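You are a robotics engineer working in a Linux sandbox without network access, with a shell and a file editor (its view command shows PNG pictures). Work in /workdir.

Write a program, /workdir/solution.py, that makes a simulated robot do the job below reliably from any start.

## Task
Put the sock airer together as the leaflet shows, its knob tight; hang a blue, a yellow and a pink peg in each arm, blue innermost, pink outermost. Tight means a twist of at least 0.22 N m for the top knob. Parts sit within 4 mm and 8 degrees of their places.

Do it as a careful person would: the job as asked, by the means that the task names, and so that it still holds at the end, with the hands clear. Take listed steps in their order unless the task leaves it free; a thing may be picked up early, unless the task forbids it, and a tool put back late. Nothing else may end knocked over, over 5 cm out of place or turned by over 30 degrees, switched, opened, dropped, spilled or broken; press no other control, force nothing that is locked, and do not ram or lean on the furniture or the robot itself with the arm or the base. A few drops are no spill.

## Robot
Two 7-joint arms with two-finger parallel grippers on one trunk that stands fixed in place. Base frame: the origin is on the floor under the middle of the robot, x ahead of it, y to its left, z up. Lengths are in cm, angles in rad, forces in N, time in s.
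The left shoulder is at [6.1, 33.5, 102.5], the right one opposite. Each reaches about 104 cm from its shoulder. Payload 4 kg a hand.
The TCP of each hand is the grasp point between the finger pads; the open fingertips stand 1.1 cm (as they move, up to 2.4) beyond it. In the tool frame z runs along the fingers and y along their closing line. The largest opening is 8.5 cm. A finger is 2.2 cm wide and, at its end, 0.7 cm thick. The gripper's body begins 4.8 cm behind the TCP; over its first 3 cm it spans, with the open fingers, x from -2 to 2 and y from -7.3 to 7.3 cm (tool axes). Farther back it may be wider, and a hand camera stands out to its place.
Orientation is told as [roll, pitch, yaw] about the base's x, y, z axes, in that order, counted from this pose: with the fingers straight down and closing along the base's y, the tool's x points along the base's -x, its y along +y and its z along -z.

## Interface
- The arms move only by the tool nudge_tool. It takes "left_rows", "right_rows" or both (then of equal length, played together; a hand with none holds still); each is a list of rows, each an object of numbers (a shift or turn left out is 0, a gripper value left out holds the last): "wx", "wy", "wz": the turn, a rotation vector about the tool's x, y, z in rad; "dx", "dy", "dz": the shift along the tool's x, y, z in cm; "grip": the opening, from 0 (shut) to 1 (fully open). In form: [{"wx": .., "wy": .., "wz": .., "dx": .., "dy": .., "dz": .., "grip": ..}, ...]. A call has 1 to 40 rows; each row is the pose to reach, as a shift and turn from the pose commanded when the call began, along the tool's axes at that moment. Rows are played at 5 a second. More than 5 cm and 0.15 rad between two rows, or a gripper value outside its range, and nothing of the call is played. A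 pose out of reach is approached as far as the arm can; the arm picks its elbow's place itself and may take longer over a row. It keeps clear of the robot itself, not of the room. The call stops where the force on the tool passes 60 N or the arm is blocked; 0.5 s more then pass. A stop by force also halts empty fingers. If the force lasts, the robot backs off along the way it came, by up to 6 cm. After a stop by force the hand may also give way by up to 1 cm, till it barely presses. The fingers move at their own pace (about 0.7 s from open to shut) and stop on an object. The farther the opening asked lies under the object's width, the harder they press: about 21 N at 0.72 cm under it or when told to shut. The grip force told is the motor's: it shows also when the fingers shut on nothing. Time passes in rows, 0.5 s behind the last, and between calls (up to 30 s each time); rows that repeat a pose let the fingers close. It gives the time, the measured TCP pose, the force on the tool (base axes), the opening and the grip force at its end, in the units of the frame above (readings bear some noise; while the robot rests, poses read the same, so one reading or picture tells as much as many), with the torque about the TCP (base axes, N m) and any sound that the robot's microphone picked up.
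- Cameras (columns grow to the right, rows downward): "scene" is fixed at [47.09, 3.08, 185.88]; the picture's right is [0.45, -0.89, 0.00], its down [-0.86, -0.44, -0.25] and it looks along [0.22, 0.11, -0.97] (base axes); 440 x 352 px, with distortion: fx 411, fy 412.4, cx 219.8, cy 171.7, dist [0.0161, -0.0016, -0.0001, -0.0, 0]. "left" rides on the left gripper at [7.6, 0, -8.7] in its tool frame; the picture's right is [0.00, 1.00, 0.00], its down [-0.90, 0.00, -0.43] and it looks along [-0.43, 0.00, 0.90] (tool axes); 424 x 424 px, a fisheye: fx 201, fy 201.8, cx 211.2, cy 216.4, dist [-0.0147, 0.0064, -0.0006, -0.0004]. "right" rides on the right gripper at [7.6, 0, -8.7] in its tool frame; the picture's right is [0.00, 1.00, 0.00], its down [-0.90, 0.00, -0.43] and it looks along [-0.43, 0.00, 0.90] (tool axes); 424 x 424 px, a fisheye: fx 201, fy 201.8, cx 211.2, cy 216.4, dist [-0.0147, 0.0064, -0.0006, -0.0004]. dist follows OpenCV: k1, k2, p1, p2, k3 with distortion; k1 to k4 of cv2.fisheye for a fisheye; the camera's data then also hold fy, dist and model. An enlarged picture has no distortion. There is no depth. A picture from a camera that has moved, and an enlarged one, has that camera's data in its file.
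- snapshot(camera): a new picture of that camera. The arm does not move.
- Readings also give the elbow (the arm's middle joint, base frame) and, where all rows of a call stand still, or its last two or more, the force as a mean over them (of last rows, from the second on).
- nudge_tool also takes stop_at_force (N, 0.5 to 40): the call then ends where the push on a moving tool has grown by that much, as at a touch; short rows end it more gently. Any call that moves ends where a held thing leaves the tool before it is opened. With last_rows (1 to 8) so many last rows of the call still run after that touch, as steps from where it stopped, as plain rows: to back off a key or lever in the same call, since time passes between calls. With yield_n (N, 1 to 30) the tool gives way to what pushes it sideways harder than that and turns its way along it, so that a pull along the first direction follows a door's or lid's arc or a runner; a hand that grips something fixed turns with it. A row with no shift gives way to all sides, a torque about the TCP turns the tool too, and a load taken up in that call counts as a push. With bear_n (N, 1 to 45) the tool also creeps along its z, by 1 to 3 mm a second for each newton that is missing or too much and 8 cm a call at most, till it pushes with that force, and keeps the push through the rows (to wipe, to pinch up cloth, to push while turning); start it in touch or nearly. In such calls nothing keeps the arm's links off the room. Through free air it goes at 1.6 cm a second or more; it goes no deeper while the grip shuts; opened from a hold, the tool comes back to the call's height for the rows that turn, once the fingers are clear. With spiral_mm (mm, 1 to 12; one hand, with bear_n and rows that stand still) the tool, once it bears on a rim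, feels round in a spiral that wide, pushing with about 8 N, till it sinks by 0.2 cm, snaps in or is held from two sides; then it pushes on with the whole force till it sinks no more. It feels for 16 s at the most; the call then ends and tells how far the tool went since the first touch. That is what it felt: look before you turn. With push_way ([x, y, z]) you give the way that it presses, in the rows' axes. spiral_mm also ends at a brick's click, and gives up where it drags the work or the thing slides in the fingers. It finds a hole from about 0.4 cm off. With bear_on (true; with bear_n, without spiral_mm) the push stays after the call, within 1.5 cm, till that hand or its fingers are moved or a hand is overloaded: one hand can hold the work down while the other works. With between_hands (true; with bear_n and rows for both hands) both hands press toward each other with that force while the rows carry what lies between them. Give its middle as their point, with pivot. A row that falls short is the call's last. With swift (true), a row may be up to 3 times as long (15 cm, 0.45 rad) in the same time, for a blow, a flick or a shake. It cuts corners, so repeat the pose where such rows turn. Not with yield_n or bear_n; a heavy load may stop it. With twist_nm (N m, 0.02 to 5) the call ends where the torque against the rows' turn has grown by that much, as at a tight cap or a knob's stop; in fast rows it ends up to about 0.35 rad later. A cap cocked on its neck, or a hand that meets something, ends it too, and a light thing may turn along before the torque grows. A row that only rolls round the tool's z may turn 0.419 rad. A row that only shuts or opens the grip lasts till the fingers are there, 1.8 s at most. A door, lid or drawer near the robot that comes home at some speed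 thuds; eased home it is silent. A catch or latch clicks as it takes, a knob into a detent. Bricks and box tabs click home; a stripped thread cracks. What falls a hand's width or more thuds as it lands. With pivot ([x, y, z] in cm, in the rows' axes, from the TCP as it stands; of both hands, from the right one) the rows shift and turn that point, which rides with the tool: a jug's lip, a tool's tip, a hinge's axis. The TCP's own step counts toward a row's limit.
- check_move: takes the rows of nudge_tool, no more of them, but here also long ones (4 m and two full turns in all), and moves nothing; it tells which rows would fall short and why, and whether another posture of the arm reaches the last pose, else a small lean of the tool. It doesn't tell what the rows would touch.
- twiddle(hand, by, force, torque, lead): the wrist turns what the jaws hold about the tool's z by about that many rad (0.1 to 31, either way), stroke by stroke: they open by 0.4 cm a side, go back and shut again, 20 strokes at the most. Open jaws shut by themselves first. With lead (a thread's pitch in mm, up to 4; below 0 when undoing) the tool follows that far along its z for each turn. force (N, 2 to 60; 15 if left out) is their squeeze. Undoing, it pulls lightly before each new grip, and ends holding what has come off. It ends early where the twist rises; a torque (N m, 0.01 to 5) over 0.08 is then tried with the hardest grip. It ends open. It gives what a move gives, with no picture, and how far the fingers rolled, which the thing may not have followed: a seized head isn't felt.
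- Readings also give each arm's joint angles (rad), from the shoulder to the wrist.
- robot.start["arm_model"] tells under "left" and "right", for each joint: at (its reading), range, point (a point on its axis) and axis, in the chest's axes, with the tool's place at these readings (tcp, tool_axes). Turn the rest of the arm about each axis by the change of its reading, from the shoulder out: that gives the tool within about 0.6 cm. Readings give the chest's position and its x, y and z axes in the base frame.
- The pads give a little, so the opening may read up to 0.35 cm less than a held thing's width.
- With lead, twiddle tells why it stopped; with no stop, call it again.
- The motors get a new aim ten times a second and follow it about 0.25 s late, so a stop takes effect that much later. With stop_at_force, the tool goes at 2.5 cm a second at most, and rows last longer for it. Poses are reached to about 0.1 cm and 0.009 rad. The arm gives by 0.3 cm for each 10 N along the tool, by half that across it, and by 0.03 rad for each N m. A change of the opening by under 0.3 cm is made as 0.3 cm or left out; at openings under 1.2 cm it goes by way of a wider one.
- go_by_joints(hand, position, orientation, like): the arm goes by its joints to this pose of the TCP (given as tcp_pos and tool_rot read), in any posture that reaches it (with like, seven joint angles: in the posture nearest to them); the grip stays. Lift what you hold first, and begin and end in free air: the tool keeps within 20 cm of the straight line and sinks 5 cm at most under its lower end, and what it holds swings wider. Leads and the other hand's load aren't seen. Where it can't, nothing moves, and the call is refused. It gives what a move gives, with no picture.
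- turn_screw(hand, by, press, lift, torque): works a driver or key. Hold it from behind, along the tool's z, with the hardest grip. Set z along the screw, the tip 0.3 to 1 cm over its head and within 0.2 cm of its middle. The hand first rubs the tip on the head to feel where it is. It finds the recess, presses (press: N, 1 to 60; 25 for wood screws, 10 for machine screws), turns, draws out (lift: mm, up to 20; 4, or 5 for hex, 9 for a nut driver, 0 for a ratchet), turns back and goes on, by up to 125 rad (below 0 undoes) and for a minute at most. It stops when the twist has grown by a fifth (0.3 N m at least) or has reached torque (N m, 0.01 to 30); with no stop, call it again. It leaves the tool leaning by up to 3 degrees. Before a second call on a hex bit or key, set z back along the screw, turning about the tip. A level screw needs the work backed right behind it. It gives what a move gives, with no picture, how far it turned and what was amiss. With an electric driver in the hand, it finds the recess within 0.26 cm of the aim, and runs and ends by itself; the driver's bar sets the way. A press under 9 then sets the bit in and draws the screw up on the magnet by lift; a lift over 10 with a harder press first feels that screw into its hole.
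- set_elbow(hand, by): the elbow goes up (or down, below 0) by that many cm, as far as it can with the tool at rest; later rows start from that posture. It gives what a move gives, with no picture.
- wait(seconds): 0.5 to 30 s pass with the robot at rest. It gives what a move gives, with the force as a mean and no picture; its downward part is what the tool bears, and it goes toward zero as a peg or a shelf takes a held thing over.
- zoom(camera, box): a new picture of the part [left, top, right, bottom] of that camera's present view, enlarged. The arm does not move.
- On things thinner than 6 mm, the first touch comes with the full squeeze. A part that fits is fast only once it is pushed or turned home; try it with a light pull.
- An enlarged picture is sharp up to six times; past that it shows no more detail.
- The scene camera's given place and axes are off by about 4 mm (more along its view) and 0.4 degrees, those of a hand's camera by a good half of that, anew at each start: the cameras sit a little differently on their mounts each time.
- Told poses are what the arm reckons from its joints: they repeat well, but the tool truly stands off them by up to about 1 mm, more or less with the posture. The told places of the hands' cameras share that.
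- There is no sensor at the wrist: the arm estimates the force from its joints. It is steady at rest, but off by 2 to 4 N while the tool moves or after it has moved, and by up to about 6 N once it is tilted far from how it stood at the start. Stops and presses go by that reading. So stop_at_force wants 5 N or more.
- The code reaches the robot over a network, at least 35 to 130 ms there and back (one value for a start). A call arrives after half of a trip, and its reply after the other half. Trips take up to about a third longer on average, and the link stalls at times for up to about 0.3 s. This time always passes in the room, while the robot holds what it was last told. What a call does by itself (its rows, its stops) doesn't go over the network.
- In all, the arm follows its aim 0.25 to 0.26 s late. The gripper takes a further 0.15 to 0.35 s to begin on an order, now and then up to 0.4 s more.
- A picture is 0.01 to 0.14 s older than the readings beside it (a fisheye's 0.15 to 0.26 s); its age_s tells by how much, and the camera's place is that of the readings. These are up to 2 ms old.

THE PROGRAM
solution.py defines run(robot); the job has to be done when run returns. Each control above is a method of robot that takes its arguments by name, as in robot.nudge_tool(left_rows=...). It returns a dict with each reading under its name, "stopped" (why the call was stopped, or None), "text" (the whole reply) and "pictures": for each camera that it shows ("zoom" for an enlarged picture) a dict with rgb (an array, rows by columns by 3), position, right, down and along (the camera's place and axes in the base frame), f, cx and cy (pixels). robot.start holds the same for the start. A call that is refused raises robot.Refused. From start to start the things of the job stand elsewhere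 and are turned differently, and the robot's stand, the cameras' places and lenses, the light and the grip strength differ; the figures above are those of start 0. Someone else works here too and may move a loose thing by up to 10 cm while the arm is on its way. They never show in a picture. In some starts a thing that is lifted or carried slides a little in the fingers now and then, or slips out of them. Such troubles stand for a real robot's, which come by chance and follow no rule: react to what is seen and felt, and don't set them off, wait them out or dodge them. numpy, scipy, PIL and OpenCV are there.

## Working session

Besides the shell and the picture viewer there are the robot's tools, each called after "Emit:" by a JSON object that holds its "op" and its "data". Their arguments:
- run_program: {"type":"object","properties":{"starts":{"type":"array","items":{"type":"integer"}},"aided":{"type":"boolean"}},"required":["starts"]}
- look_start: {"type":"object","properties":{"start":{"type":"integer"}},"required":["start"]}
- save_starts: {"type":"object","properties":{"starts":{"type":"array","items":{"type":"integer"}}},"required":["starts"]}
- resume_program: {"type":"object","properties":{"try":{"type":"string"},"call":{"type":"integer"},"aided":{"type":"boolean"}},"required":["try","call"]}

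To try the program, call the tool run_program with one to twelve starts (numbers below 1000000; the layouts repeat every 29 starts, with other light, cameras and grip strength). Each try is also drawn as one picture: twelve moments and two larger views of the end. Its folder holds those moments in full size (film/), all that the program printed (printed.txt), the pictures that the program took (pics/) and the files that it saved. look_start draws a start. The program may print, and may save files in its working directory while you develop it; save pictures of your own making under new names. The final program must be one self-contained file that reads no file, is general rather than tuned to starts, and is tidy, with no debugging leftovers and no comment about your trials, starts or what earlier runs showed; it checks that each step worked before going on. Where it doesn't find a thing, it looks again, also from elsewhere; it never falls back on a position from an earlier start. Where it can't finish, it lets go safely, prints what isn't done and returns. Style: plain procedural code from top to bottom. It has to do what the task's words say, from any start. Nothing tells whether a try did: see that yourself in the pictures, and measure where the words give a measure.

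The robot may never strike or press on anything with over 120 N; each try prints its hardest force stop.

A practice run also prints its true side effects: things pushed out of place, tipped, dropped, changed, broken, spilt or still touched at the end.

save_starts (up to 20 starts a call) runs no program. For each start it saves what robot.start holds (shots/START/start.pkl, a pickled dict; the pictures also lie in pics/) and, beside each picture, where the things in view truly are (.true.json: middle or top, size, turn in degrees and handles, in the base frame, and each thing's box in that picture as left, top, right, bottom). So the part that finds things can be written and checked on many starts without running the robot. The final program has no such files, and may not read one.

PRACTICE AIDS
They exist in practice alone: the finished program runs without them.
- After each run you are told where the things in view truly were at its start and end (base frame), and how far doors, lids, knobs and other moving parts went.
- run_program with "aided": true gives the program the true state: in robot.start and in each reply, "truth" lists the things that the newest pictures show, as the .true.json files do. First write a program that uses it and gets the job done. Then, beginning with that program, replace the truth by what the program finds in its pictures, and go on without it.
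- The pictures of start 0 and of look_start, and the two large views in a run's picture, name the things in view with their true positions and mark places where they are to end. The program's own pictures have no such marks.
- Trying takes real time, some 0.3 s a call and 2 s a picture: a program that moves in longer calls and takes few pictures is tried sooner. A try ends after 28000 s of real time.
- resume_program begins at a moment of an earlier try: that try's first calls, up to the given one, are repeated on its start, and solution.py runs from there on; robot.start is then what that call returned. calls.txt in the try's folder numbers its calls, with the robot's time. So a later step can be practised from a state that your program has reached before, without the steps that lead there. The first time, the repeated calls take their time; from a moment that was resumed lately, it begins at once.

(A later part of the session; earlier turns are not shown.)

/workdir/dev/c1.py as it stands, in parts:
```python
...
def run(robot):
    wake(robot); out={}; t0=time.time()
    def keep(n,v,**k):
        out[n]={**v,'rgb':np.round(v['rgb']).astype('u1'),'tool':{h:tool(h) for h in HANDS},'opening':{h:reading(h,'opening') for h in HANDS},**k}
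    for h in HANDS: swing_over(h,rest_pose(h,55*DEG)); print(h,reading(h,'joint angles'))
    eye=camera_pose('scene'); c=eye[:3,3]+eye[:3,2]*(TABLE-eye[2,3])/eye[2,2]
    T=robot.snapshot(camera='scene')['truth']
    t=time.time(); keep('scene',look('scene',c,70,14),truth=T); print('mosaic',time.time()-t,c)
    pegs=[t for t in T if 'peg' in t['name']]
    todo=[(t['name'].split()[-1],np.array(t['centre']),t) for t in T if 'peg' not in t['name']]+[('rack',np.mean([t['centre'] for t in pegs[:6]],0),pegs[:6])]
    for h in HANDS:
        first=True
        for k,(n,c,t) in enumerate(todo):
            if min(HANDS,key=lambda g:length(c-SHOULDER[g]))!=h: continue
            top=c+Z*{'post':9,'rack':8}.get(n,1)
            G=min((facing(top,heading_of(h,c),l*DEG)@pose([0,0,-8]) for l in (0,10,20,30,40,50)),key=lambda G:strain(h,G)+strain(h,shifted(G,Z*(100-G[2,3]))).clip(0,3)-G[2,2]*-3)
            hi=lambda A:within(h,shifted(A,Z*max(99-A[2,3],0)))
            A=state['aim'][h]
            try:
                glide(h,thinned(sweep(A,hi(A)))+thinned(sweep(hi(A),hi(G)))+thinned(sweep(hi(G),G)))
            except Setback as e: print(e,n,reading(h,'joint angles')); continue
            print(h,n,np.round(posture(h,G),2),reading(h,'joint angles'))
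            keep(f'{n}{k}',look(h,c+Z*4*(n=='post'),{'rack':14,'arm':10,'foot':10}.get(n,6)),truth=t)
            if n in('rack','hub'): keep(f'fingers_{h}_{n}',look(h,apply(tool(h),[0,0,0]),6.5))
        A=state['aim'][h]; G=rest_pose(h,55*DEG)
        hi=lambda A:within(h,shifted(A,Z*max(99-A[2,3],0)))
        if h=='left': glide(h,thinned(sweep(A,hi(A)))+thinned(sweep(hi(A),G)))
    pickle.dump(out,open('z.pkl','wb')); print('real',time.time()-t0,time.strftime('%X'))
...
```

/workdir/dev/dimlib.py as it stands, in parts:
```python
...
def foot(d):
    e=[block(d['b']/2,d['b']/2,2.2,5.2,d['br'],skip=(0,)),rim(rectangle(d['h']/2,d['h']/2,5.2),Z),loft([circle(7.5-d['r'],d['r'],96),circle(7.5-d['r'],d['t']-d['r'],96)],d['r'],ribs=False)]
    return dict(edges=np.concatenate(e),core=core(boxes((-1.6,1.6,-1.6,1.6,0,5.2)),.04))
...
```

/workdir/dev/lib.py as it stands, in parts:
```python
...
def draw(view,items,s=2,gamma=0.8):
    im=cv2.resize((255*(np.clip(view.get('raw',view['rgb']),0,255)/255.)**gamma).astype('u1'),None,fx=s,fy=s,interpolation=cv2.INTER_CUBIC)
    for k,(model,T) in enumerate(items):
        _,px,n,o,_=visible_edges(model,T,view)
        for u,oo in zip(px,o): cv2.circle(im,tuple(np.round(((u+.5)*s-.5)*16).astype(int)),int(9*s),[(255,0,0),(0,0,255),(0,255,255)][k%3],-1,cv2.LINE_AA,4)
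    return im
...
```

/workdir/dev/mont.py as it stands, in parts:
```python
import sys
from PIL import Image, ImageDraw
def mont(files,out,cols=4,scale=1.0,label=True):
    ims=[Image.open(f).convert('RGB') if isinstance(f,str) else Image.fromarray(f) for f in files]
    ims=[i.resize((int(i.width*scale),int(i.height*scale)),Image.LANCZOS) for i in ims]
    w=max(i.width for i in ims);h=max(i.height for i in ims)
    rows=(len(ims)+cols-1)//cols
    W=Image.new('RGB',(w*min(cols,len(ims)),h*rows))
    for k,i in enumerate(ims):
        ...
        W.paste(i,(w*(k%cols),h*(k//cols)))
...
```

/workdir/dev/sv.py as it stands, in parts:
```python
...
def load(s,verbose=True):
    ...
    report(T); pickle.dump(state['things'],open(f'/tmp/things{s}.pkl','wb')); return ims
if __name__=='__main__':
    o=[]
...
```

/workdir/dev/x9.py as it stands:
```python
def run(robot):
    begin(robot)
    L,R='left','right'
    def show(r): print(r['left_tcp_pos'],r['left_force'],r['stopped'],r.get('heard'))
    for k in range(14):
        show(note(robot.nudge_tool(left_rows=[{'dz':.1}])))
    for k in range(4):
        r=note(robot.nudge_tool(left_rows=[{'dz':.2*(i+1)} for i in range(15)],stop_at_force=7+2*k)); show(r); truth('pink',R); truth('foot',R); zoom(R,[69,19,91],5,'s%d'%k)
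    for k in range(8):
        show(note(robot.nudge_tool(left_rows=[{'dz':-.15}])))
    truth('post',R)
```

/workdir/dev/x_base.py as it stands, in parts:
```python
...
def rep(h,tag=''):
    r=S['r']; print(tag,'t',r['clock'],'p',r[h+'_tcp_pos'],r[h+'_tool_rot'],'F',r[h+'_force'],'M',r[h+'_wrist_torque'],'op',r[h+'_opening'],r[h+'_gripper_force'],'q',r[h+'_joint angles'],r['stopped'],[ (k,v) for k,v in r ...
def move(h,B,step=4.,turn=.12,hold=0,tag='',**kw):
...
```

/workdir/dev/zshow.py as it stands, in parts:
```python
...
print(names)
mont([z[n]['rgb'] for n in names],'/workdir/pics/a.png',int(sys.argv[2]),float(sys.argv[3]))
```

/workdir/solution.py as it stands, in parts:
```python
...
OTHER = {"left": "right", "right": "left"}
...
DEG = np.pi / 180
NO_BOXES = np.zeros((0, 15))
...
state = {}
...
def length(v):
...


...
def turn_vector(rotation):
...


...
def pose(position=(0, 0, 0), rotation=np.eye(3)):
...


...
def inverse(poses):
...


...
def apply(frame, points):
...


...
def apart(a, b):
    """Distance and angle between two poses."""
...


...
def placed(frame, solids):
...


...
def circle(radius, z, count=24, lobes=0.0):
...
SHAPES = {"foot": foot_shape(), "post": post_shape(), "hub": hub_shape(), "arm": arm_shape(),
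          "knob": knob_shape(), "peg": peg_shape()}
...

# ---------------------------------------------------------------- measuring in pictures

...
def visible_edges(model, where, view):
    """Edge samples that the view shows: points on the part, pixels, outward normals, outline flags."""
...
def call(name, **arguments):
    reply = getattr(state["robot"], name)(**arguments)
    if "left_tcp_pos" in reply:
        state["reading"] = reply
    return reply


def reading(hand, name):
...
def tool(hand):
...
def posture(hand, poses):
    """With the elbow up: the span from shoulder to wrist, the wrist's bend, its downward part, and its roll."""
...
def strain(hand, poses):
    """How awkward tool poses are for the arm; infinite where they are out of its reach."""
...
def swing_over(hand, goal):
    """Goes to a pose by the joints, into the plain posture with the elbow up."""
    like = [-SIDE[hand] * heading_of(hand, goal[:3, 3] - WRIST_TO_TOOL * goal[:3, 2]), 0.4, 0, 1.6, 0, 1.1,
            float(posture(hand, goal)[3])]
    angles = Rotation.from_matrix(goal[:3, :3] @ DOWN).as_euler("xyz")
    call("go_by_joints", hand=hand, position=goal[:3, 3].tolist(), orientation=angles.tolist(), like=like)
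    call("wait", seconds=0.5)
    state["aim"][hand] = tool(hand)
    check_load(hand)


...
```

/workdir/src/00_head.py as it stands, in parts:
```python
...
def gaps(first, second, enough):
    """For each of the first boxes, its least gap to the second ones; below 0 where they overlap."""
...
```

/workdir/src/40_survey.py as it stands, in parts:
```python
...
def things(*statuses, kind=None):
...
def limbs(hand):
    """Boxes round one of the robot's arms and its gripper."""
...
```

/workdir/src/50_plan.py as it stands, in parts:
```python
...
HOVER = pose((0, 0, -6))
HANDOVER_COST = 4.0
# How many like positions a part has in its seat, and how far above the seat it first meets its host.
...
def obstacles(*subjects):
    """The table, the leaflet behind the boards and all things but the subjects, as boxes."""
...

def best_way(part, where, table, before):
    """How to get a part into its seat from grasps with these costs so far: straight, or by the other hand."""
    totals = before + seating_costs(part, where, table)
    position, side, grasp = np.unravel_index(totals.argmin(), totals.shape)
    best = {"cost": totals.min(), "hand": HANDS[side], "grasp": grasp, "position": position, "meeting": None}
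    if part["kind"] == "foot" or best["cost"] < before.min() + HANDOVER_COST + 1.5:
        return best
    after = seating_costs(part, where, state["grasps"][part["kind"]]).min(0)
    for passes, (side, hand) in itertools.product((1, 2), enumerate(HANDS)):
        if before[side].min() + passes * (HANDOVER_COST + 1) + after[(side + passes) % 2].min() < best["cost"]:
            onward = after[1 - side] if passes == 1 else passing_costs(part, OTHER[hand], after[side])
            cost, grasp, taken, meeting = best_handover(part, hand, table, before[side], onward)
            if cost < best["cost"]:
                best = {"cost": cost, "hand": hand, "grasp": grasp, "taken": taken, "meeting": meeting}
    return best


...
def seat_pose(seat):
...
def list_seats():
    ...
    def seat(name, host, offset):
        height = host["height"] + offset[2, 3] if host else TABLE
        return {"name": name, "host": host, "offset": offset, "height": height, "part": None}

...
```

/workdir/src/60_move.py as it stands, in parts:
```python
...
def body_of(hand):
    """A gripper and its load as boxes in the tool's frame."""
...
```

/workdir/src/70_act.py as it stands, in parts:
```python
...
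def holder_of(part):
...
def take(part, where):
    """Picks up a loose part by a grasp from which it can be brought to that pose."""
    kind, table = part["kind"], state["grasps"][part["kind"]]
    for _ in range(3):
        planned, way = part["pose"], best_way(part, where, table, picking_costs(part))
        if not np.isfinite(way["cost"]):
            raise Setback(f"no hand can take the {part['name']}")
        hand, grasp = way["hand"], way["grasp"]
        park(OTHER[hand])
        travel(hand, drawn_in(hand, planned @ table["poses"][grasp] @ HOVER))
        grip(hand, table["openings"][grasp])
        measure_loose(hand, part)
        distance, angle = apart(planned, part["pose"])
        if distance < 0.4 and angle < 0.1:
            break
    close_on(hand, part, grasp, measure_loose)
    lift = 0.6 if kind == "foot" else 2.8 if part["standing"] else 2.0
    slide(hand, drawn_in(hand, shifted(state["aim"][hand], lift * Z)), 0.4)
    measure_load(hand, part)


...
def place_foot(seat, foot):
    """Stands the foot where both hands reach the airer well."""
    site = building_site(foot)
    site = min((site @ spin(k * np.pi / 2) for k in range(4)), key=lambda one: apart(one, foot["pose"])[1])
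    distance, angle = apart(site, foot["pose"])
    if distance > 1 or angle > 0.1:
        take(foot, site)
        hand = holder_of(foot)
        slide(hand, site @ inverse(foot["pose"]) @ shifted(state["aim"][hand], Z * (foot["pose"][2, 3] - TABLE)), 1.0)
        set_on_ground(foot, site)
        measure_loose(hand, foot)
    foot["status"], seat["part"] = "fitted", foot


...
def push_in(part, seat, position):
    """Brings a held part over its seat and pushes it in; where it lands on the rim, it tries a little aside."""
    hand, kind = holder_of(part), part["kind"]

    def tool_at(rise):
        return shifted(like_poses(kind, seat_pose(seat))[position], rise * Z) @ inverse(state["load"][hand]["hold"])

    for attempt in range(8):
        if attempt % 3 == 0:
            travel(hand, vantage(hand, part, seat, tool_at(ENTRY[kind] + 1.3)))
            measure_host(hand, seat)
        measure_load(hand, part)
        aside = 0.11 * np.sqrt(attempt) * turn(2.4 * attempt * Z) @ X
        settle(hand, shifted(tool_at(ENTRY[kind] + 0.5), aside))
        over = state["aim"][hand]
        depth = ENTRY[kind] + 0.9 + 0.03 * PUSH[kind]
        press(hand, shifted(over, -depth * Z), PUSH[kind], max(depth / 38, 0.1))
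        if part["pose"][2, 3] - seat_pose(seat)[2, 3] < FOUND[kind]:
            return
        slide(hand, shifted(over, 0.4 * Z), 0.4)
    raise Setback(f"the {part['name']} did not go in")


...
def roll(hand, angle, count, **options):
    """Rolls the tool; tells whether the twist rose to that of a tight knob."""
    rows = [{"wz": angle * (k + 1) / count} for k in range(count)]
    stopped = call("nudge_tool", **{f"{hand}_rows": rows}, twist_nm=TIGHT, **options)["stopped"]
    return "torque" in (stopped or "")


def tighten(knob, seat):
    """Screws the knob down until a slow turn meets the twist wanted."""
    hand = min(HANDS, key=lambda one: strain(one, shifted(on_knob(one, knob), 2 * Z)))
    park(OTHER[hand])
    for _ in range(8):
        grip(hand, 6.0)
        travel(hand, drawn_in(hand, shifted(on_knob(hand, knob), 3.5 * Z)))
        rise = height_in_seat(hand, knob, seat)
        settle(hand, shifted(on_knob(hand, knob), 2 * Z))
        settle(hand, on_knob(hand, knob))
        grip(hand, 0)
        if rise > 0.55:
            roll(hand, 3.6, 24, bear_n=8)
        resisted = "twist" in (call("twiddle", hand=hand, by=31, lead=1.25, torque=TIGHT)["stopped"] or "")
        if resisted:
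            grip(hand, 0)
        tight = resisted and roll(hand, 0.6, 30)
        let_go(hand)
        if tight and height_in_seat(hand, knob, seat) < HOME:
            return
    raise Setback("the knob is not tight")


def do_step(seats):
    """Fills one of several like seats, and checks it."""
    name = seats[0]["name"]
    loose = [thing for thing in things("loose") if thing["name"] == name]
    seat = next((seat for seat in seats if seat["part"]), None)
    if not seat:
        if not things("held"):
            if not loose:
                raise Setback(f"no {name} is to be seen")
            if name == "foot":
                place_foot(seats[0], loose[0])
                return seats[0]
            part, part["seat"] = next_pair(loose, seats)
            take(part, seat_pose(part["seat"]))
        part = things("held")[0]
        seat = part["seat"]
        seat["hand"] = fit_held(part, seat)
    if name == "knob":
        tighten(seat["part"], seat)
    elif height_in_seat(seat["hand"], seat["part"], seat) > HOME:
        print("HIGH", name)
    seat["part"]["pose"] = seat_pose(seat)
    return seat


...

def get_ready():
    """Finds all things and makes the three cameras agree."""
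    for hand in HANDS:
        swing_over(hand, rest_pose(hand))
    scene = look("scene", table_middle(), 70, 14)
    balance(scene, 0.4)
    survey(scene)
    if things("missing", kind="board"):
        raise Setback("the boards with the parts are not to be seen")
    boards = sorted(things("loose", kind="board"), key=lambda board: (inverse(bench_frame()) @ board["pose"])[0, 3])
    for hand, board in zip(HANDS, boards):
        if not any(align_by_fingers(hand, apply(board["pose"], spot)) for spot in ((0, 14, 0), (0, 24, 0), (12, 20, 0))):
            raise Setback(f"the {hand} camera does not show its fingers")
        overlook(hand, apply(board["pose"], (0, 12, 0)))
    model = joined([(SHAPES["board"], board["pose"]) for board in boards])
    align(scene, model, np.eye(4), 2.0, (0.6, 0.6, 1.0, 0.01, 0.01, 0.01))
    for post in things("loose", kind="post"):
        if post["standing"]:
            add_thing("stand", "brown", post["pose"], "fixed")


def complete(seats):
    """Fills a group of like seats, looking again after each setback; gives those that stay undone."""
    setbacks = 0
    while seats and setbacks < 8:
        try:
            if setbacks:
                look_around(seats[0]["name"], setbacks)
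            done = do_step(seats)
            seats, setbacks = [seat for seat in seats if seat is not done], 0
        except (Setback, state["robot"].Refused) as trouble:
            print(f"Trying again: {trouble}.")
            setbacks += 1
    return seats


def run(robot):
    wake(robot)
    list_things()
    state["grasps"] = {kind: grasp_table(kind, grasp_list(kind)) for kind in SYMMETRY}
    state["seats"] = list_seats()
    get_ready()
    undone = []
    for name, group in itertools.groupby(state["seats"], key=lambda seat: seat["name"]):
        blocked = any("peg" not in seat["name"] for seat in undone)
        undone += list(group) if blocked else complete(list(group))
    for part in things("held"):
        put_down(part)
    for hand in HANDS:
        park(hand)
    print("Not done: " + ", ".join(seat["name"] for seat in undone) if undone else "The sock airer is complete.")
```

```bash
cd /workdir && df -h . | tail -1; du -sh runs; cat > dev/hooks.py <<'E'


# ======================= development hooks
import pickle as _pk, time as _tm, traceback as _tb, base64 as _b64, zlib as _zl
np.set_printoptions(precision=2, suppress=True, linewidth=250)
_D = {'calls': 0, 'truth': [], 'n': 0, 'views': [], 't0': _tm.time(), 'states': [], 'match': None}
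_logf = open('log.txt', 'w')
def _log(*a):
    _logf.write('%4d %6.0f ' % (_D['calls'], state.get('reading', {}).get('clock', 0)) + ' '.join(str(x) for x in a) + '\n'); _logf.flush()
def _wrap(name):
    def deco(f):
        g = globals()[name]
        globals()[name] = lambda *a, **k: f(g, *a, **k)
    return deco
_print = print
def print(*a):
    _log('PRINT', *a); _print(*a)
@_wrap('call')
def _(g, name, **k):
    try: r = g(name, **k)
    except Exception as e:
        _D['calls'] += 1; _log('REFUSED', name, e); raise
    _D['calls'] += 1
    if name == 'zoom' and r.get('truth'): _D['truth'] = r['truth']
    h = k.get('hand') or ('left' if 'left_rows' in k else 'right')
    if r.get('stopped') or r.get('heard') or name in ('twiddle', 'go_by_joints') or 'twist_nm' in k:
        _log('  !', name, h, r.get('stopped'), r.get('heard'), r.get('fingers rolled', ''), r.get(h + '_tcp_pos'), 'F', r.get(h + '_force'), 'M', r.get(h + '_wrist_torque'))
    return r
_CEN = {'arm': (0, 0, -1), 'peg': (0, 0, -3), 'post': (0, 0, 8.95), 'foot': (0, 0, 2.6)}
def _err(t, W=None):
    W = t['pose'] if W is None else W
    m = apply(W, _CEN.get(t['kind'], (0, 0, 0))); tilt = np.arccos(np.clip(W[2, 2], -1, 1)) / DEG; yaw = np.arctan2(W[1, 0], W[0, 0]) / DEG
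    s = '%s#%d %s y%.1f t%.1f' % (t['name'], t['number'], m, yaw, tilt)
    c = [u for u in _D['truth'] if t['kind'] in u['name'] and (t['kind'] != 'peg' or t['colour'] in u['name'])]
    if c:
        u = min(c, key=lambda u: length(u['centre'] - m))
        if length(u['centre'] - m) < 3: s += ' ERR %s y%.0f t%.0f' % (m - u['centre'], (yaw - u['yaw'] + 45) % 90 - 45, tilt - u['tilt'])
    return s
@_wrap('locate')
def _(g, model, guesses, view, *a, **k):
    m = g(model, guesses, view, *a, **k); _D['match'] = model, m, view, guesses, a[1:]; return m
def _overlay(view, items):
    im = (255 * (np.clip(view['rgb'], 0, 255) / 255.) ** .8).astype('u1')
    for model, W in items:
        for u in visible_edges(model, W, view)[1]: cv2.circle(im, tuple(np.round(u * 16).astype(int).tolist()), 12, (255, 0, 0), -1, cv2.LINE_AA, 4)
    return im
def _keep(tag, t):
    if not _D['match']: return
    model, m, view, guesses, args = _D['match']; _D['match'] = None; _D['n'] += 1
    _log('  v%d' % _D['n'], tag, view['camera'], 'q%.2f e%.1f' % (m.share, m.evidence), _err(t, t['pose'] if tag == 'loose' else m.pose))
    _D['views'].append({'n': _D['n'], 'tag': tag, 'kind': t['kind'], 'colour': t['colour'], 'model': next((k for k, v in SHAPES.items() if v is model), None), 'match': tuple(m), 'guesses': guesses, 'args': args, 'truth': _D['truth'],
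        'tool': tool(view['camera']), 'view': {**{k: v for k, v in view.items() if k not in ('rgb', 'chroma')}, 'jpg': cv2.imencode('.jpg', np.clip(view['rgb'] * .9, 0, 255).astype('u1'), [1, 97, cv2.IMWRITE_JPEG_SAMPLING_FACTOR, cv2.IMWRITE_JPEG_SAMPLING_FACTOR_444])[1]}})
def _measured(name, tag, pick):
    @_wrap(name)
    def _(g, *a):
        try: r = g(*a)
        finally: _keep(tag, pick(*a))
        if tag == 'seated': _log('  rise %.2f' % r)
        return r
_measured('measure_loose', 'loose', lambda h, p: p)
_measured('measure_host', 'host', lambda h, s: s['host']['part'])
_measured('height_in_seat', 'seated', lambda h, p, s: p)
@_wrap('measure_load')
def _(g, h, p):
    L = state['load'][holder_of(p)]; a = L['hold']; r = g(h, p); _keep('load', p)
    d = pose(-1.5 * Z) @ L['hold'] @ inverse(a) @ pose(1.5 * Z); _log('     moved in hand', d[:3, 3], turn_vector(d[:3, :3]) / DEG, 'op', reading(h, 'opening')); return r
@_wrap('survey')
def _(g, view):
    t = _tm.process_time(); r = g(view); _D['n'] += 1
    _log('survey s%d' % _D['n'], view['camera'], 'cpu %.0f' % (_tm.process_time() - t), 'missing', [t['name'] for t in things('missing')])
    im = _overlay(dict(view, blockers=NO_BOXES), [(SHAPES[t['kind']], t['pose']) for t in things('loose', 'fitted')])
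    cv2.imwrite('s%d.jpg' % _D['n'], im[..., ::-1], [1, 85])
    if things('missing'): _pk.dump(({**view, 'chroma': None, 'rgb': np.clip(view['rgb'], 0, 255).astype('u1')}, _frozen()), open('s%d.pkl' % _D['n'], 'wb'))
    return r
@_wrap('best_way')
def _(g, p, where, table, before):
    w = g(p, where, table, before); G = table['poses'][w['grasp']]
    _log('way', p['name'], w['hand'], 'cost %.1f' % w['cost'], 'HANDOVER' * (w['meeting'] is not None), 'g%d' % w['grasp'], 'at', G[:3, 3], 'z', G[:3, 2], 'y', G[:3, 1], 'hold %.1f' % table['holding'][w['grasp']]); return w
@_wrap('route')
def _(g, h, goal, heights):
    t = _tm.process_time(); r = g(h, goal, heights); path = sum(r, []); o = OTHER[h]
    room = gaps(placed(path, body_of(h)), np.r_[obstacles(), limbs(o)[:2], placed(tool(o), body_of(o))], 2.5).reshape(len(path), -1).min(1)
    if room.min() < min(1.2, room[0] - .1, room[-1] - .1) or room.min() < 0 or len(heights) == 1 or not np.isfinite(strain(h, np.array(path)).max()):
        _log('  route', h, 'n', [len(x) for x in r], 'room %.1f (%.1f %.1f)' % (room.min(), room[0], room[-1]), 'strain', [round(float(strain(h, np.array(x)).max()), 1) for x in r], 'cpu %.1f' % (_tm.process_time() - t))
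    return r
@_wrap('follow')
def _(g, h, path, **k):
    r = g(h, path, **k)
    if not r and not k: _log('  SHORT', h, path[-1][:3, 3], tool(h)[:3, 3], 'angle %.2f' % apart(path[-1], tool(h))[1], reading(h, 'joint angles'), np.array(posture(h, tool(h))), state['reading']['text'][:200].replace('\n', ' '))
    return r
@_wrap('press')
def _(g, h, goal, *a):
    r = g(h, goal, *a); L = state['load'][h]
    if L or not r: _log('  press', r, 'left', tool(h)[:3, 3] - goal[:3, 3], 'F', reading(h, 'force'), 'off seat %s' % (L['part']['pose'][:3, 3] - seat_pose(L['part']['seat'])[:3, 3]) if L and L['part'].get('seat') else '')
    return r
def _frozen():
    return _pk.dumps({k: v for k, v in state.items() if k not in ('robot', 'grasps', 'lens')})
@_wrap('do_step')
def _(g, seats):
    _log('STEP', len(_D['states']), seats[0]['name'], len(seats), 'real %.0f cpu %.0f' % (_tm.time() - _D['t0'], _tm.process_time()))
    _D['states'].append((_D['calls'], _frozen()))
    if len(_D['states']) > _MAXSTEPS: raise KeyboardInterrupt
    return g(seats)
@_wrap('get_ready')
def _(g, *a):
    if not _RESUME: return g(*a)
    r = state['reading']; state.update(_pk.loads(_zl.decompress(_b64.b64decode(_RESUME)))); call('wait', seconds=.5)
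@_wrap('wake')
def _(g, robot):
    if _RESUME and 'left_tcp_pos' not in robot.start: robot.start.update({k: v for k, v in robot.wait(seconds=.5).items() if k != 'pictures'})
    g(robot)
@_wrap('run')
def _(g, robot):
    try: g(robot)
    except KeyboardInterrupt: print('cut short')
    except Exception: print(_tb.format_exc()[-900:])
    _log('END real %.0f cpu %.0f' % (_tm.time() - _D['t0'], _tm.process_time()))
    _pk.dump({'views': _D['views'], 'states': _D['states']}, open('z.pkl', 'wb'))
E
cat > dev/build.py <<'E'
"""build.py final | dev [maxsteps] [run step]"""
import sys,glob,pickle,zlib,base64
src=''.join(open(f).read() for f in sorted(glob.glob('/workdir/src/[0-9]*.py')))
if sys.argv[1]=='dev':
    res=''
    if len(sys.argv)>3:
        c,s=pickle.load(open(f'/workdir/runs/{sys.argv[3]}/z.pkl','rb'))['states'][int(sys.argv[4])]; print('call',c); res=base64.b64encode(zlib.compress(s)).decode()
    src+=open('/workdir/dev/hooks.py').read()+f'_MAXSTEPS={sys.argv[2] if len(sys.argv)>2 else 60}\n_RESUME={res!r}\n'
compile(src,'s','exec'); open('/workdir/solution.py','w').write(src)
E
python - <<'E'
def sub(f,a,b):
    s=open(f).read(); assert a in s,(f,a); open(f,'w').write(s.replace(a,b))
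f='src/70_act.py'
sub(f,'''                place_foot(seats[0], loose[0])
                return seats[0]
''','''                return place_foot(seats[0], loose[0])
''')
sub(f,'''    foot["status"], seat["part"] = "fitted", foot
''','''    foot["status"] = "fitted"
    seat.update(part=foot, done=True)
''')
sub(f,'''    seat["part"]["pose"] = seat_pose(seat)
    return seat
''','''    seat["part"]["pose"], seat["done"] = seat_pose(seat), True
''')
sub(f,'''    """Fills a group of like seats, looking again after each setback; gives those that stay undone."""
    setbacks = 0
    while seats and setbacks < 8:''','''    """Fills a group of like seats, looking again after each setback."""
    setbacks = 0
    while undone(seats) and setbacks < 8:''')
sub(f,'''            done = do_step(seats)
            seats, setbacks = [seat for seat in seats if seat is not done], 0
''','''            do_step(undone(seats))
            setbacks = 0
''')
sub(f,'''            setbacks += 1
    return seats
''','''            setbacks += 1
''')
sub(f,'''def complete(seats):''','''def undone(seats):
    return [seat for seat in seats if not seat["done"]]


def complete(seats):''')
sub(f,'''    undone = []
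    for name, group in itertools.groupby(state["seats"], key=lambda seat: seat["name"]):
        blocked = any("peg" not in seat["name"] for seat in undone)
        undone += list(group) if blocked else complete(list(group))
''','''    for name in dict.fromkeys(seat["name"] for seat in state["seats"]):
        group = [seat for seat in state["seats"] if seat["name"] == name]
        complete(group)
        if undone(group) and "peg" not in name:
            break
''')
sub(f,'''    print("Not done: " + ", ".join(seat["name"] for seat in undone) if undone else "The sock airer is complete.")''','''    left_over = [seat["name"] for seat in undone(state["seats"])]
    print("Not done: " + ", ".join(left_over) if left_over else "The sock airer is complete.")''')
sub('src/50_plan.py','"part": None}','"part": None, "done": False}')
E
python dev/build.py dev 5; python -m pyflakes solution.py 2>&1 | head
```

```text
/dev/vda        252G  2.2G   80G   3% /
652M	runs
python3.13: No module named pyflakes
```

Emit:
{"op": "run_program", "data": {"starts": [1,2,4], "aided": true}}

```text
start 1: the program ran to its end; ended at 233 s after 138 calls; force stops 0; side effects: none; picture: runs/018_start1/film.png
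truly, at the start (base frame, cm): airer foot middle [78.5, 14.6, 74.6], turned -59.0 degrees; square post middle [83.0, 41.6, 81.8], turned -80.0 degrees; square hub middle [80.3, -11.8, 74.0], turned -82.0 degrees; slotted arm middle [66.7, 46.5, 74.7], turned -80.0 degrees; slotted arm middle [74.1, 45.3, 74.7], turned 85.0 degrees; slotted arm middle [65.0, -14.4, 74.7], turned -92.0 degrees; slotted arm middle [70.5, -14.6, 74.7], turned -92.0 degrees; pink airer peg middle [57.9, 52.7, 75.9], turned -80.0 degrees; blue airer peg middle [58.7, 48.6, 75.9], turned -80.0 degrees; yellow airer peg middle [59.4, 44.4, 75.9], turned -80.0 degrees; yellow airer peg middle [60.2, 40.3, 75.9], turned -80.0 degrees; pink airer peg middle [60.9, 36.2, 75.9], turned -80.0 degrees; blue airer peg middle [61.7, 32.0, 75.9], turned -80.0 degrees; yellow airer peg middle [57.8, -6.3, 75.9], turned -92.0 degrees; pink airer peg middle [57.6, -10.5, 75.9], turned -92.0 degrees; blue airer peg middle [57.4, -14.7, 75.9], turned -92.0 degrees
truly, at the end (base frame, cm): airer foot middle [61.8, 12.8, 74.6], turned -26.0 degrees; square post middle [61.9, 12.8, 83.2], turned -116.0 degrees; square hub middle [61.9, 12.8, 88.8], turned -26.0 degrees; slotted arm middle [66.7, 46.5, 74.7], turned -80.0 degrees; slotted arm middle [74.1, 45.3, 74.7], turned 85.0 degrees; slotted arm middle [65.0, -14.4, 74.7], turned -92.0 degrees; slotted arm middle [70.5, -14.6, 74.7], turned -92.0 degrees; pink airer peg middle [57.9, 52.7, 75.9], turned -80.0 degrees; blue airer peg middle [58.7, 48.6, 75.9], turned -80.0 degrees; yellow airer peg middle [59.4, 44.4, 75.9], turned -80.0 degrees; yellow airer peg middle [60.2, 40.3, 75.9], turned -80.0 degrees; pink airer peg middle [60.9, 36.2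, 75.9], turned -80.0 degrees; blue airer peg middle [61.7, 32.0, 75.9], turned -80.0 degrees; yellow airer peg middle [57.8, -6.3, 75.9], turned -92.0 degrees; pink airer peg middle [57.6, -10.5, 75.9], turned -92.0 degrees; blue airer peg middle [57.4, -14.7, 75.9], turned -92.0 degrees
Trying again: the right hand did not get where it was sent.
Traceback (most recent call last):
  File "solution.py", line 1875, in _
    try: g(robot)
         ~^^^^^^^
  File "solution.py", line 1753, in run
    complete(group)
    ~~~~~~~~^^^^^^^
  File "solution.py", line 1738, in complete
    do_step(undone(seats))
    ~~~~~~~^^^^^^^^^^^^^^^
  File "solution.py", line 1774, in <lambda>
    globals()[name] = lambda *a, **k: f(g, *a, **k)
                                      ~^^^^^^^^^^^^
  File "solution.py", line 1864, in _
    return g(seats)
  File "solution.py", line 1686, in do_step
    elif height_in_seat(seat["hand"], seat["part"], seat) > HOME:
                        ~~~~^^^^^^^^
KeyError: 'hand'

start 2: the program ran to its end; ended at 276 s after 175 calls; force stops 0; side effects: none; picture: runs/018_start2/film.png
truly, at the start (base frame, cm): airer foot middle [67.0, 12.6, 74.6], turned -79.0 degrees; square post middle [79.8, 38.3, 81.8], turned -90.0 degrees; square hub middle [80.8, -12.5, 74.0], turned -80.0 degrees; slotted arm middle [69.0, 49.4, 74.7], turned 144.0 degrees; slotted arm middle [72.8, 36.7, 73.4], turned 56.0 degrees; slotted arm middle [65.6, -15.7, 74.7], turned -90.0 degrees; slotted arm middle [82.5, -28.8, 72.9], turned -168.0 degrees; pink airer peg middle [57.2, 53.9, 75.9], turned -90.0 degrees; blue airer peg middle [57.2, 49.7, 75.9], turned -90.0 degrees; yellow airer peg middle [57.1, 45.5, 75.9], turned -90.0 degrees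; yellow airer peg middle [57.1, 41.3, 75.9], turned -90.0 degrees; pink airer peg middle [57.1, 37.1, 75.9], turned -90.0 degrees; blue airer peg middle [57.1, 32.9, 75.9], turned -90.0 degrees; yellow airer peg middle [58.1, -8.0, 75.9], turned -90.0 degrees; pink airer peg middle [58.1, -12.2, 75.9], turned -90.0 degrees; blue airer peg middle [58.1, -16.4, 75.9], turned -90.0 degrees
truly, at the end (base frame, cm): airer foot middle [60.7, 12.4, 74.6], turned -105.0 degrees; square post middle [60.8, 12.4, 83.1], turned -105.0 degrees; square hub middle [60.8, 12.4, 88.8], turned -15.0 degrees; slotted arm middle [69.0, 49.4, 74.7], turned 144.0 degrees; slotted arm middle [72.8, 36.7, 73.4], turned 56.0 degrees; slotted arm middle [65.6, -15.7, 74.7], turned -90.0 degrees; slotted arm middle [82.5, -28.8, 72.9], turned -168.0 degrees; pink airer peg middle [57.2, 53.9, 75.9], turned -90.0 degrees; blue airer peg middle [57.2, 49.7, 75.9], turned -90.0 degrees; yellow airer peg middle [57.1, 45.5, 75.9], turned -90.0 degrees; yellow airer peg middle [57.1, 41.3, 75.9], turned -90.0 degrees; pink airer peg middle [57.1, 37.1, 75.9], turned -90.0 degrees; blue airer peg middle [57.1, 32.9, 75.9], turned -90.0 degrees; yellow airer peg middle [58.1, -8.0, 75.9], turned -90.0 degrees; pink airer peg middle [58.1, -12.2, 75.9], turned -90.0 degrees; blue airer peg middle [58.1, -16.4, 75.9], turned -90.0 degrees
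Trying again: the right hand did not get where it was sent.
Traceback (most recent call last):
  File "solution.py", line 1875, in _
    try: g(robot)
         ~^^^^^^^
  File "solution.py", line 1753, in run
    complete(group)
    ~~~~~~~~^^^^^^^
  File "solution.py", line 1738, in complete
    do_step(undone(seats))
    ~~~~~~~^^^^^^^^^^^^^^^
  File "solution.py", line 1774, in <lambda>
    globals()[name] = lambda *a, **k: f(g, *a, **k)
                                      ~^^^^^^^^^^^^
  File "solution.py", line 1864, in _
    return g(seats)
  File "solution.py", line 1686, in do_step
    elif height_in_seat(seat["hand"], seat["part"], seat) > HOME:
                        ~~~~^^^^^^^^
KeyError: 'hand'

start 4: the program ran to its end; ended at 264 s after 164 calls; force stops 0; side effects: none; picture: runs/018_start4/film.png
truly, at the start (base frame, cm): airer foot middle [71.8, 9.8, 74.6], turned -2.0 degrees; square post middle [79.1, 36.9, 81.8], turned -99.0 degrees; square hub middle [81.6, -12.8, 74.0], turned -80.0 degrees; slotted arm middle [64.9, 32.0, 73.4], turned -2.0 degrees; slotted arm middle [67.6, 46.2, 74.7], turned 126.0 degrees; slotted arm middle [66.4, -16.0, 74.7], turned -90.0 degrees; slotted arm middle [71.9, -16.1, 74.7], turned -90.0 degrees; pink airer peg middle [59.2, 55.8, 75.9], turned -99.0 degrees; blue airer peg middle [58.6, 51.7, 75.9], turned -99.0 degrees; yellow airer peg middle [57.9, 47.6, 75.9], turned -99.0 degrees; yellow airer peg middle [57.2, 43.4, 75.9], turned -99.0 degrees; pink airer peg middle [56.5, 39.3, 75.9], turned -99.0 degrees; blue airer peg middle [55.8, 35.1, 75.9], turned -99.0 degrees; yellow airer peg middle [58.9, -8.3, 75.9], turned -90.0 degrees; pink airer peg middle [58.9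, -12.5, 75.9], turned -90.0 degrees; blue airer peg middle [58.9, -16.7, 75.9], turned -90.0 degrees
truly, at the end (base frame, cm): airer foot middle [61.5, 13.0, 74.6], turned -20.0 degrees; square post middle [61.5, 13.0, 83.2], turned -109.0 degrees; square hub middle [61.6, 13.0, 88.8], turned -17.0 degrees; slotted arm middle [64.9, 32.0, 73.4], turned -2.0 degrees; slotted arm middle [67.6, 46.2, 74.7], turned 126.0 degrees; slotted arm middle [66.4, -16.0, 74.7], turned -90.0 degrees; slotted arm middle [71.9, -16.1, 74.7], turned -90.0 degrees; pink airer peg middle [59.2, 55.8, 75.9], turned -99.0 degrees; blue airer peg middle [58.6, 51.7, 75.9], turned -99.0 degrees; yellow airer peg middle [57.9, 47.6, 75.9], turned -99.0 degrees; yellow airer peg middle [57.2, 43.4, 75.9], turned -99.0 degrees; pink airer peg middle [56.5, 39.3, 75.9], turned -99.0 degrees; blue airer peg middle [55.8, 35.1, 75.9], turned -99.0 degrees; yellow airer peg middle [58.9, -8.3, 75.9], turned -90.0 degrees; pink airer peg middle [58.9, -12.5, 75.9], turned -90.0 degrees; blue airer peg middle [58.9, -16.7, 75.9], turned -90.0 degrees
Trying again: the right hand did not get where it was sent.
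Traceback (most recent call last):
  File "solution.py", line 1875, in _
    try: g(robot)
         ~^^^^^^^
  File "solution.py", line 1753, in run
    complete(group)
    ~~~~~~~~^^^^^^^
  File "solution.py", line 1738, in complete
    do_step(undone(seats))
    ~~~~~~~^^^^^^^^^^^^^^^
  File "solution.py", line 1774, in <lambda>
    globals()[name] = lambda *a, **k: f(g, *a, **k)
                                      ~^^^^^^^^^^^^
  File "solution.py", line 1864, in _
    return g(seats)
  File "solution.py", line 1686, in do_step
    elif height_in_seat(seat["hand"], seat["part"], seat) > HOME:
                        ~~~~^^^^^^^^
KeyError: 'hand'
```

```bash
cd /workdir; cat runs/018_start1/log.txt; grep -v "moved in" runs/018_start2/log.txt | tail -42
```

```text
   1      9   ! go_by_joints left None None  [15.92, 60.79, 106.48] F [-0.9, -0.9, 0.1] M [0.28, -0.13, 0.03]
   3     18   ! go_by_joints right None None  [24.91, -55.57, 106.54] F [-1.0, 0.4, -0.1] M [-0.13, -0.02, -0.05]
  25     19 survey s1 scene cpu 33 missing []
  36     62 survey s2 left cpu 4 missing []
  49     83 survey s3 right cpu 3 missing []
  49     83 STEP 0 foot 1 real 130 cpu 46
  49     83 way foot left cost 0.9  g19 at [-0.48  0.    4.91] z [ 0.26  0.   -0.97] y [-0. -1. -0.] hold 0.0
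  55    104   v4 loose left q0.86 e21.3 foot#2 [78.49 14.68 74.6 ] y-59.6 t0.0 ERR [-0.01  0.08  0.  ] y-1 t0
  60    112   v5 loose left q0.83 e21.1 foot#2 [78.5  14.66 74.61] y-58.7 t0.0 ERR [-0.    0.06  0.01] y0 t0
  63    116   v6 load left q0.79 e18.8 foot#2 [78.38 14.7  74.64] y-59.6 t0.1 ERR [-0.02 -0.    0.04] y-1 t0
  63    116      moved in hand [ 0.01  0.01 -0.04] [0.11 0.12 0.09] op 3.2
  65    123   press True left [ 0.14 -0.01  0.35] F [ 0.7 -1.9 -4. ] 
  68    126   v7 loose left q0.88 e24.5 foot#2 [61.81 12.84 74.6 ] y-26.8 t0.0 ERR [0.01 0.04 0.  ] y-1 t0
  68    126 STEP 1 post 1 real 174 cpu 50
  68    126 way post left cost 1.3  g6 at [ 0.   -0.51 13.71] z [ 0.    0.26 -0.97] y [1. 0. 0.] hold 0.1
  72    135   v8 loose left q0.72 e8.7 post#3 [83.01 41.55 81.85] y-79.4 t0.1 ERR [ 0.01 -0.05  0.05] y1 t0
  77    142   v9 loose left q0.73 e11.7 post#3 [83.   41.56 81.86] y-79.6 t0.1 ERR [ 0.   -0.04  0.06] y0 t0
  80    146   v10 load left q0.72 e11.3 post#3 [83.06 41.52 84.66] y-79.4 t0.5 ERR [-0.04  0.02  0.06] y1 t0
  80    146      moved in hand [ 0.03  0.01 -0.04] [ 0.39 -0.1   0.11] op 1.6
  80    146 way post left cost 0.1  g0 at [-0.02 -0.59 13.66] z [ 0.01  0.26 -0.97] y [1.   0.   0.01] hold 0.1
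  83    153   v11 host left q0.89 e18.6 foot#2 [61.8  12.82 74.6 ] y-25.3 t0.2 ERR [0.   0.02 0.  ] y1 t0
  84    153   v12 load left q0.71 e10.5 post#3 [61.86 12.84 87.39] y-116.8 t0.1 ERR [0.06 0.04 0.09] y0 t0
  84    153      moved in hand [ 0.01 -0.   -0.01] [-0.08 -0.01  0.01] op 1.6
  88    166   ! nudge_tool left stopped in row 40 (left hand): the force on the tool changed by as much as was asked; the commanded pose now lies on the row's line, as far along as the tool got None  [61.37, 13.12, 87.93] F [0.3, 0.0, 0.2] M [0.21, 0.16, 0.02]
  88    166   press False left [0.06 0.01 0.69] F [0.3 0.  0.2] off seat [-0.    0.03  0.08]
  91    169   v13 host left q0.89 e20.1 foot#2 [61.8  12.84 74.58] y-24.8 t0.1 ERR [-0.    0.04 -0.02] y1 t0
  92    169   v14 seated left q0.77 e10.5 post#3 [61.86 12.82 83.3 ] y-26.0 t0.4 ERR [0.06 0.02 0.2 ] y0 t0
  92    169   rise 0.17
  92    169 STEP 2 hub 1 real 224 cpu 53
  92    169 way hub right cost 1.3  g168 at [ 0.   -0.75  1.88] z [ 0.    0.5  -0.87] y [1. 0. 0.] hold 0.2
  98    187   v15 loose right q0.94 e19.0 hub#4 [ 80.23 -11.79  73.99] y-82.4 t0.0 ERR [-0.07  0.01 -0.01] y-0 t0
 103    195   v16 loose right q0.94 e20.8 hub#4 [ 80.24 -11.77  73.98] y-82.4 t0.0 ERR [-0.06  0.03 -0.02] y-0 t0
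 106    199   v17 load right q0.83 e17.4 hub#4 [ 80.23 -11.88  76.  ] y-82.7 t0.4 ERR [-0.07  0.02  0.  ] y0 t0
 106    199      moved in hand [ 0.05  0.01 -0.05] [ 0.09  0.02 -0.08] op 5.6
 106    199 way hub right cost 0.7  g0 at [-0.01 -0.73  1.88] z [ 0.    0.5  -0.87] y [ 1. -0.  0.] hold 0.2
 109    205   v18 host right q0.58 e3.5 post#3 [61.84 12.83 83.15] y-25.5 t0.2 ERR [0.04 0.03 0.05] y1 t0
 110    205   v19 load right q0.71 e13.2 hub#4 [58.6   9.63 94.44] y-24.5 t0.2 ERR [-0.    0.03  0.04] y0 t0
 110    205      moved in hand [-0.02 -0.    0.02] [ 0.13 -0.11 -0.01] op 5.6
 113    217   press False left [0.07 0.06 1.1 ] F [-4.1 -0.3 11.9] off seat [0.08 0.06 0.04]
 115    221   SHORT right [61.6  12.23 94.73] [61.54 12.18 93.65] angle 0.01 [ 0.28  0.85 -0.61  1.2   0.29  0.72  0.35] [60.79  0.74  0.62 -0.69] clock: 220.9 left_tcp_pos: [15.87, 60.82, 106.59] left_tool_rot: [0.001, 0.003, -1.916] left_force: [-1.0, -0.1, 0.0] left_mean force: [-1.11, -0.07, -0.06] left_wrist_torque: [0.13, -0.12, 0.02] left
 115    221 PRINT Trying again: the right hand did not get where it was sent.
 138    229 survey s20 scene cpu 11 missing []
 138    229 STEP 3 hub 1 real 309 cpu 70
 138    229 PRINT Traceback (most recent call last):
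  File "solution.py", line 1875, in _
    try: g(robot)
         ~^^^^^^^
  File "solution.py", line 1753, in run
    complete(group)
    ~~~~~~~~^^^^^^^
  File "solution.py", line 1738, in complete
    do_step(undone(seats))
    ~~~~~~~^^^^^^^^^^^^^^^
  File "solution.py", line 1774, in <lambda>
    globals()[name] = lambda *a, **k: f(g, *a, **k)
                                      ~^^^^^^^^^^^^
  File "solution.py", line 1864, in _
    return g(seats)
  File "solution.py", line 1686, in do_step
    elif height_in_seat(seat["hand"], seat["part"], seat) > HOME:
                        ~~~~^^^^^^^^
KeyError: 'hand'

 138    229 END real 309 cpu 70
 112    195 way hub right cost 0.8  g0 at [-0.75  0.    1.82] z [ 0.5   0.   -0.86] y [ 0. -1. -0.] hold 0.2
 115    201   v19 host right q0.38 e1.4 post#3 [60.62 11.95 83.15] y-14.6 t0.6 ERR [-0.08 -0.45  0.05] y0 t1
 116    201   v20 load right q0.74 e14.1 hub#4 [60.76  7.86 94.49] y76.3 t0.3 ERR [-0.04 -0.04 -0.01] y0 t-1
 120    210   ! nudge_tool right stopped in row 16 (right hand): the force on the tool changed by as much as was asked; the commanded pose now lies on the row's line, as far along as the tool got None  [60.56, 11.24, 95.04] F [0.4, -2.4, 0.6] M [0.41, 0.12, -0.08]
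 120    210   press False left [0.13 0.06 5.48] F [ 0.4 -2.4  0.6] off seat [0.07 0.08 4.42]
 122    212   v21 load right q0.74 e14.1 hub#4 [60.53 11.78 94.07] y75.7 t0.6 ERR [ 0.03 -0.02  0.07] y1 t-0
 124    217   ! nudge_tool right stopped in row 17 (right hand): the force on the tool changed by as much as was asked; the commanded pose now lies on the row's line, as far along as the tool got None  [60.48, 11.38, 95.02] F [1.1, -5.2, 0.2] M [0.61, 0.28, 0.1]
 124    217   press False left [0.08 0.13 5.46] F [ 1.1 -5.2  0.2] off seat [0.01 0.22 4.41]
 126    219   v22 load right q0.76 e14.9 hub#4 [60.55 11.89 94.08] y75.2 t0.9 ERR [-0.05 -0.01  0.08] y0 t-0
 130    227   ! nudge_tool right stopped in row 17 (right hand): the force on the tool changed by as much as was asked; the commanded pose now lies on the row's line, as far along as the tool got None  [60.6, 11.19, 95.01] F [0.0, -3.6, 0.2] M [0.46, 0.09, 0.0]
 130    227   press False left [0.1  0.2  5.41] F [ 0.  -3.6  0.2] off seat [0.14 0.05 4.41]
 134    233   v23 host right q0.64 e6.4 post#3 [60.78 12.27 83.16] y-15.5 t0.3 ERR [ 0.08 -0.03  0.06] y-0 t0
 135    233   v24 load right q0.76 e14.9 hub#4 [60.69  7.43 94.45] y75.1 t0.6 ERR [-0.01 -0.07  0.05] y0 t-0
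 139    246   ! nudge_tool right stopped in row 32 (right hand): the force on the tool changed by as much as was asked; the commanded pose now lies on the row's line, as far along as the tool got None  [60.74, 11.85, 92.66] F [1.1, -4.0, -1.6] M [0.57, 0.18, 0.02]
 139    246   press False left [0.12 0.13 3.08] F [ 1.1 -4.  -1.6] off seat [0.2  0.29 2.04]
 141    249   v25 load right q0.79 e16.2 hub#4 [60.7  12.39 94.18] y74.8 t2.4 ERR [-0.   -0.01  0.08] y-0 t-1
 145    261   press False left [0.16 0.06 1.07] F [ 0.3 -4.7 13.2] off seat [-0.02  0.04  0.05]
 147    265   SHORT right [60.52 11.59 94.56] [60.39 11.51 93.55] angle 0.01 [ 0.15  0.9  -0.8   1.22  0.37  0.76  0.52] [60.33  0.8   0.62 -0.97] clock: 264.7 left_tcp_pos: [11.9, 61.79, 106.49] left_tool_rot: [-0.002, 0.0, -1.772] left_force: [-0.6, 1.2, 0.2] left_mean force: [-0.48, 1.15, 0.23] left_wrist_torque: [-0.07, -0.05, -0.02] left_op
 147    265 PRINT Trying again: the right hand did not get where it was sent.
 175    272 survey s26 scene cpu 10 missing []
 175    272 STEP 3 hub 1 real 364 cpu 73
 175    272 PRINT Traceback (most recent call last):
  File "solution.py", line 1875, in _
    try: g(robot)
         ~^^^^^^^
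  File "solution.py", line 1753, in run
    complete(group)
    ~~~~~~~~^^^^^^^
  File "solution.py", line 1738, in complete
    do_step(undone(seats))
    ~~~~~~~^^^^^^^^^^^^^^^
  File "solution.py", line 1774, in <lambda>
    globals()[name] = lambda *a, **k: f(g, *a, **k)
                                      ~^^^^^^^^^^^^
  File "solution.py", line 1864, in _
    return g(seats)
  File "solution.py", line 1686, in do_step
    elif height_in_seat(seat["hand"], seat["part"], seat) > HOME:
                        ~~~~^^^^^^^^
KeyError: 'hand'

 175    272 END real 364 cpu 73
```

```bash
cd /workdir && cat > dev/v.py <<'E'
from lib import *
def views(run):
    out={}
    for r in pickle.load(open(f'/workdir/runs/{run}/z.pkl','rb'))['views']: out[r['n']]=r
    return out
def dec(r):
    v=dict(r['view']); v['rgb']=cv2.imdecode(v['jpg'],1).astype('f4')/.9; return v
def pic(r,s=1,W=None):
    v=dec(r); im=draw(v,[(SHAPES[r['model']],r['match'][2] if W is None else W)],s); cv2.putText(im,'%d %s %.2f'%(r['n'],r['tag'],r['match'][1]),(3,14),0,.5,(0,0,255),1); return im
if __name__=='__main__':
    s=float(sys.argv[1]); ims=[]
    for a in sys.argv[2:]:
        if 'start' in a: V=views(a)
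        else: ims.append(pic(V[int(a)],s))
    mont(ims,'/workdir/pics/a.png',int(1700/400/s),1)
E
python dev/v.py 1.3 018_start2 19 23 20 018_start1 18 12 14; grep "host right" runs/018_start4/log.txt
```

```text
 117    209   v19 host right q0.40 e2.0 post#3 [61.5  13.08 83.15] y-16.9 t0.2 ERR [-0.1   0.08  0.05] y3 t0
```

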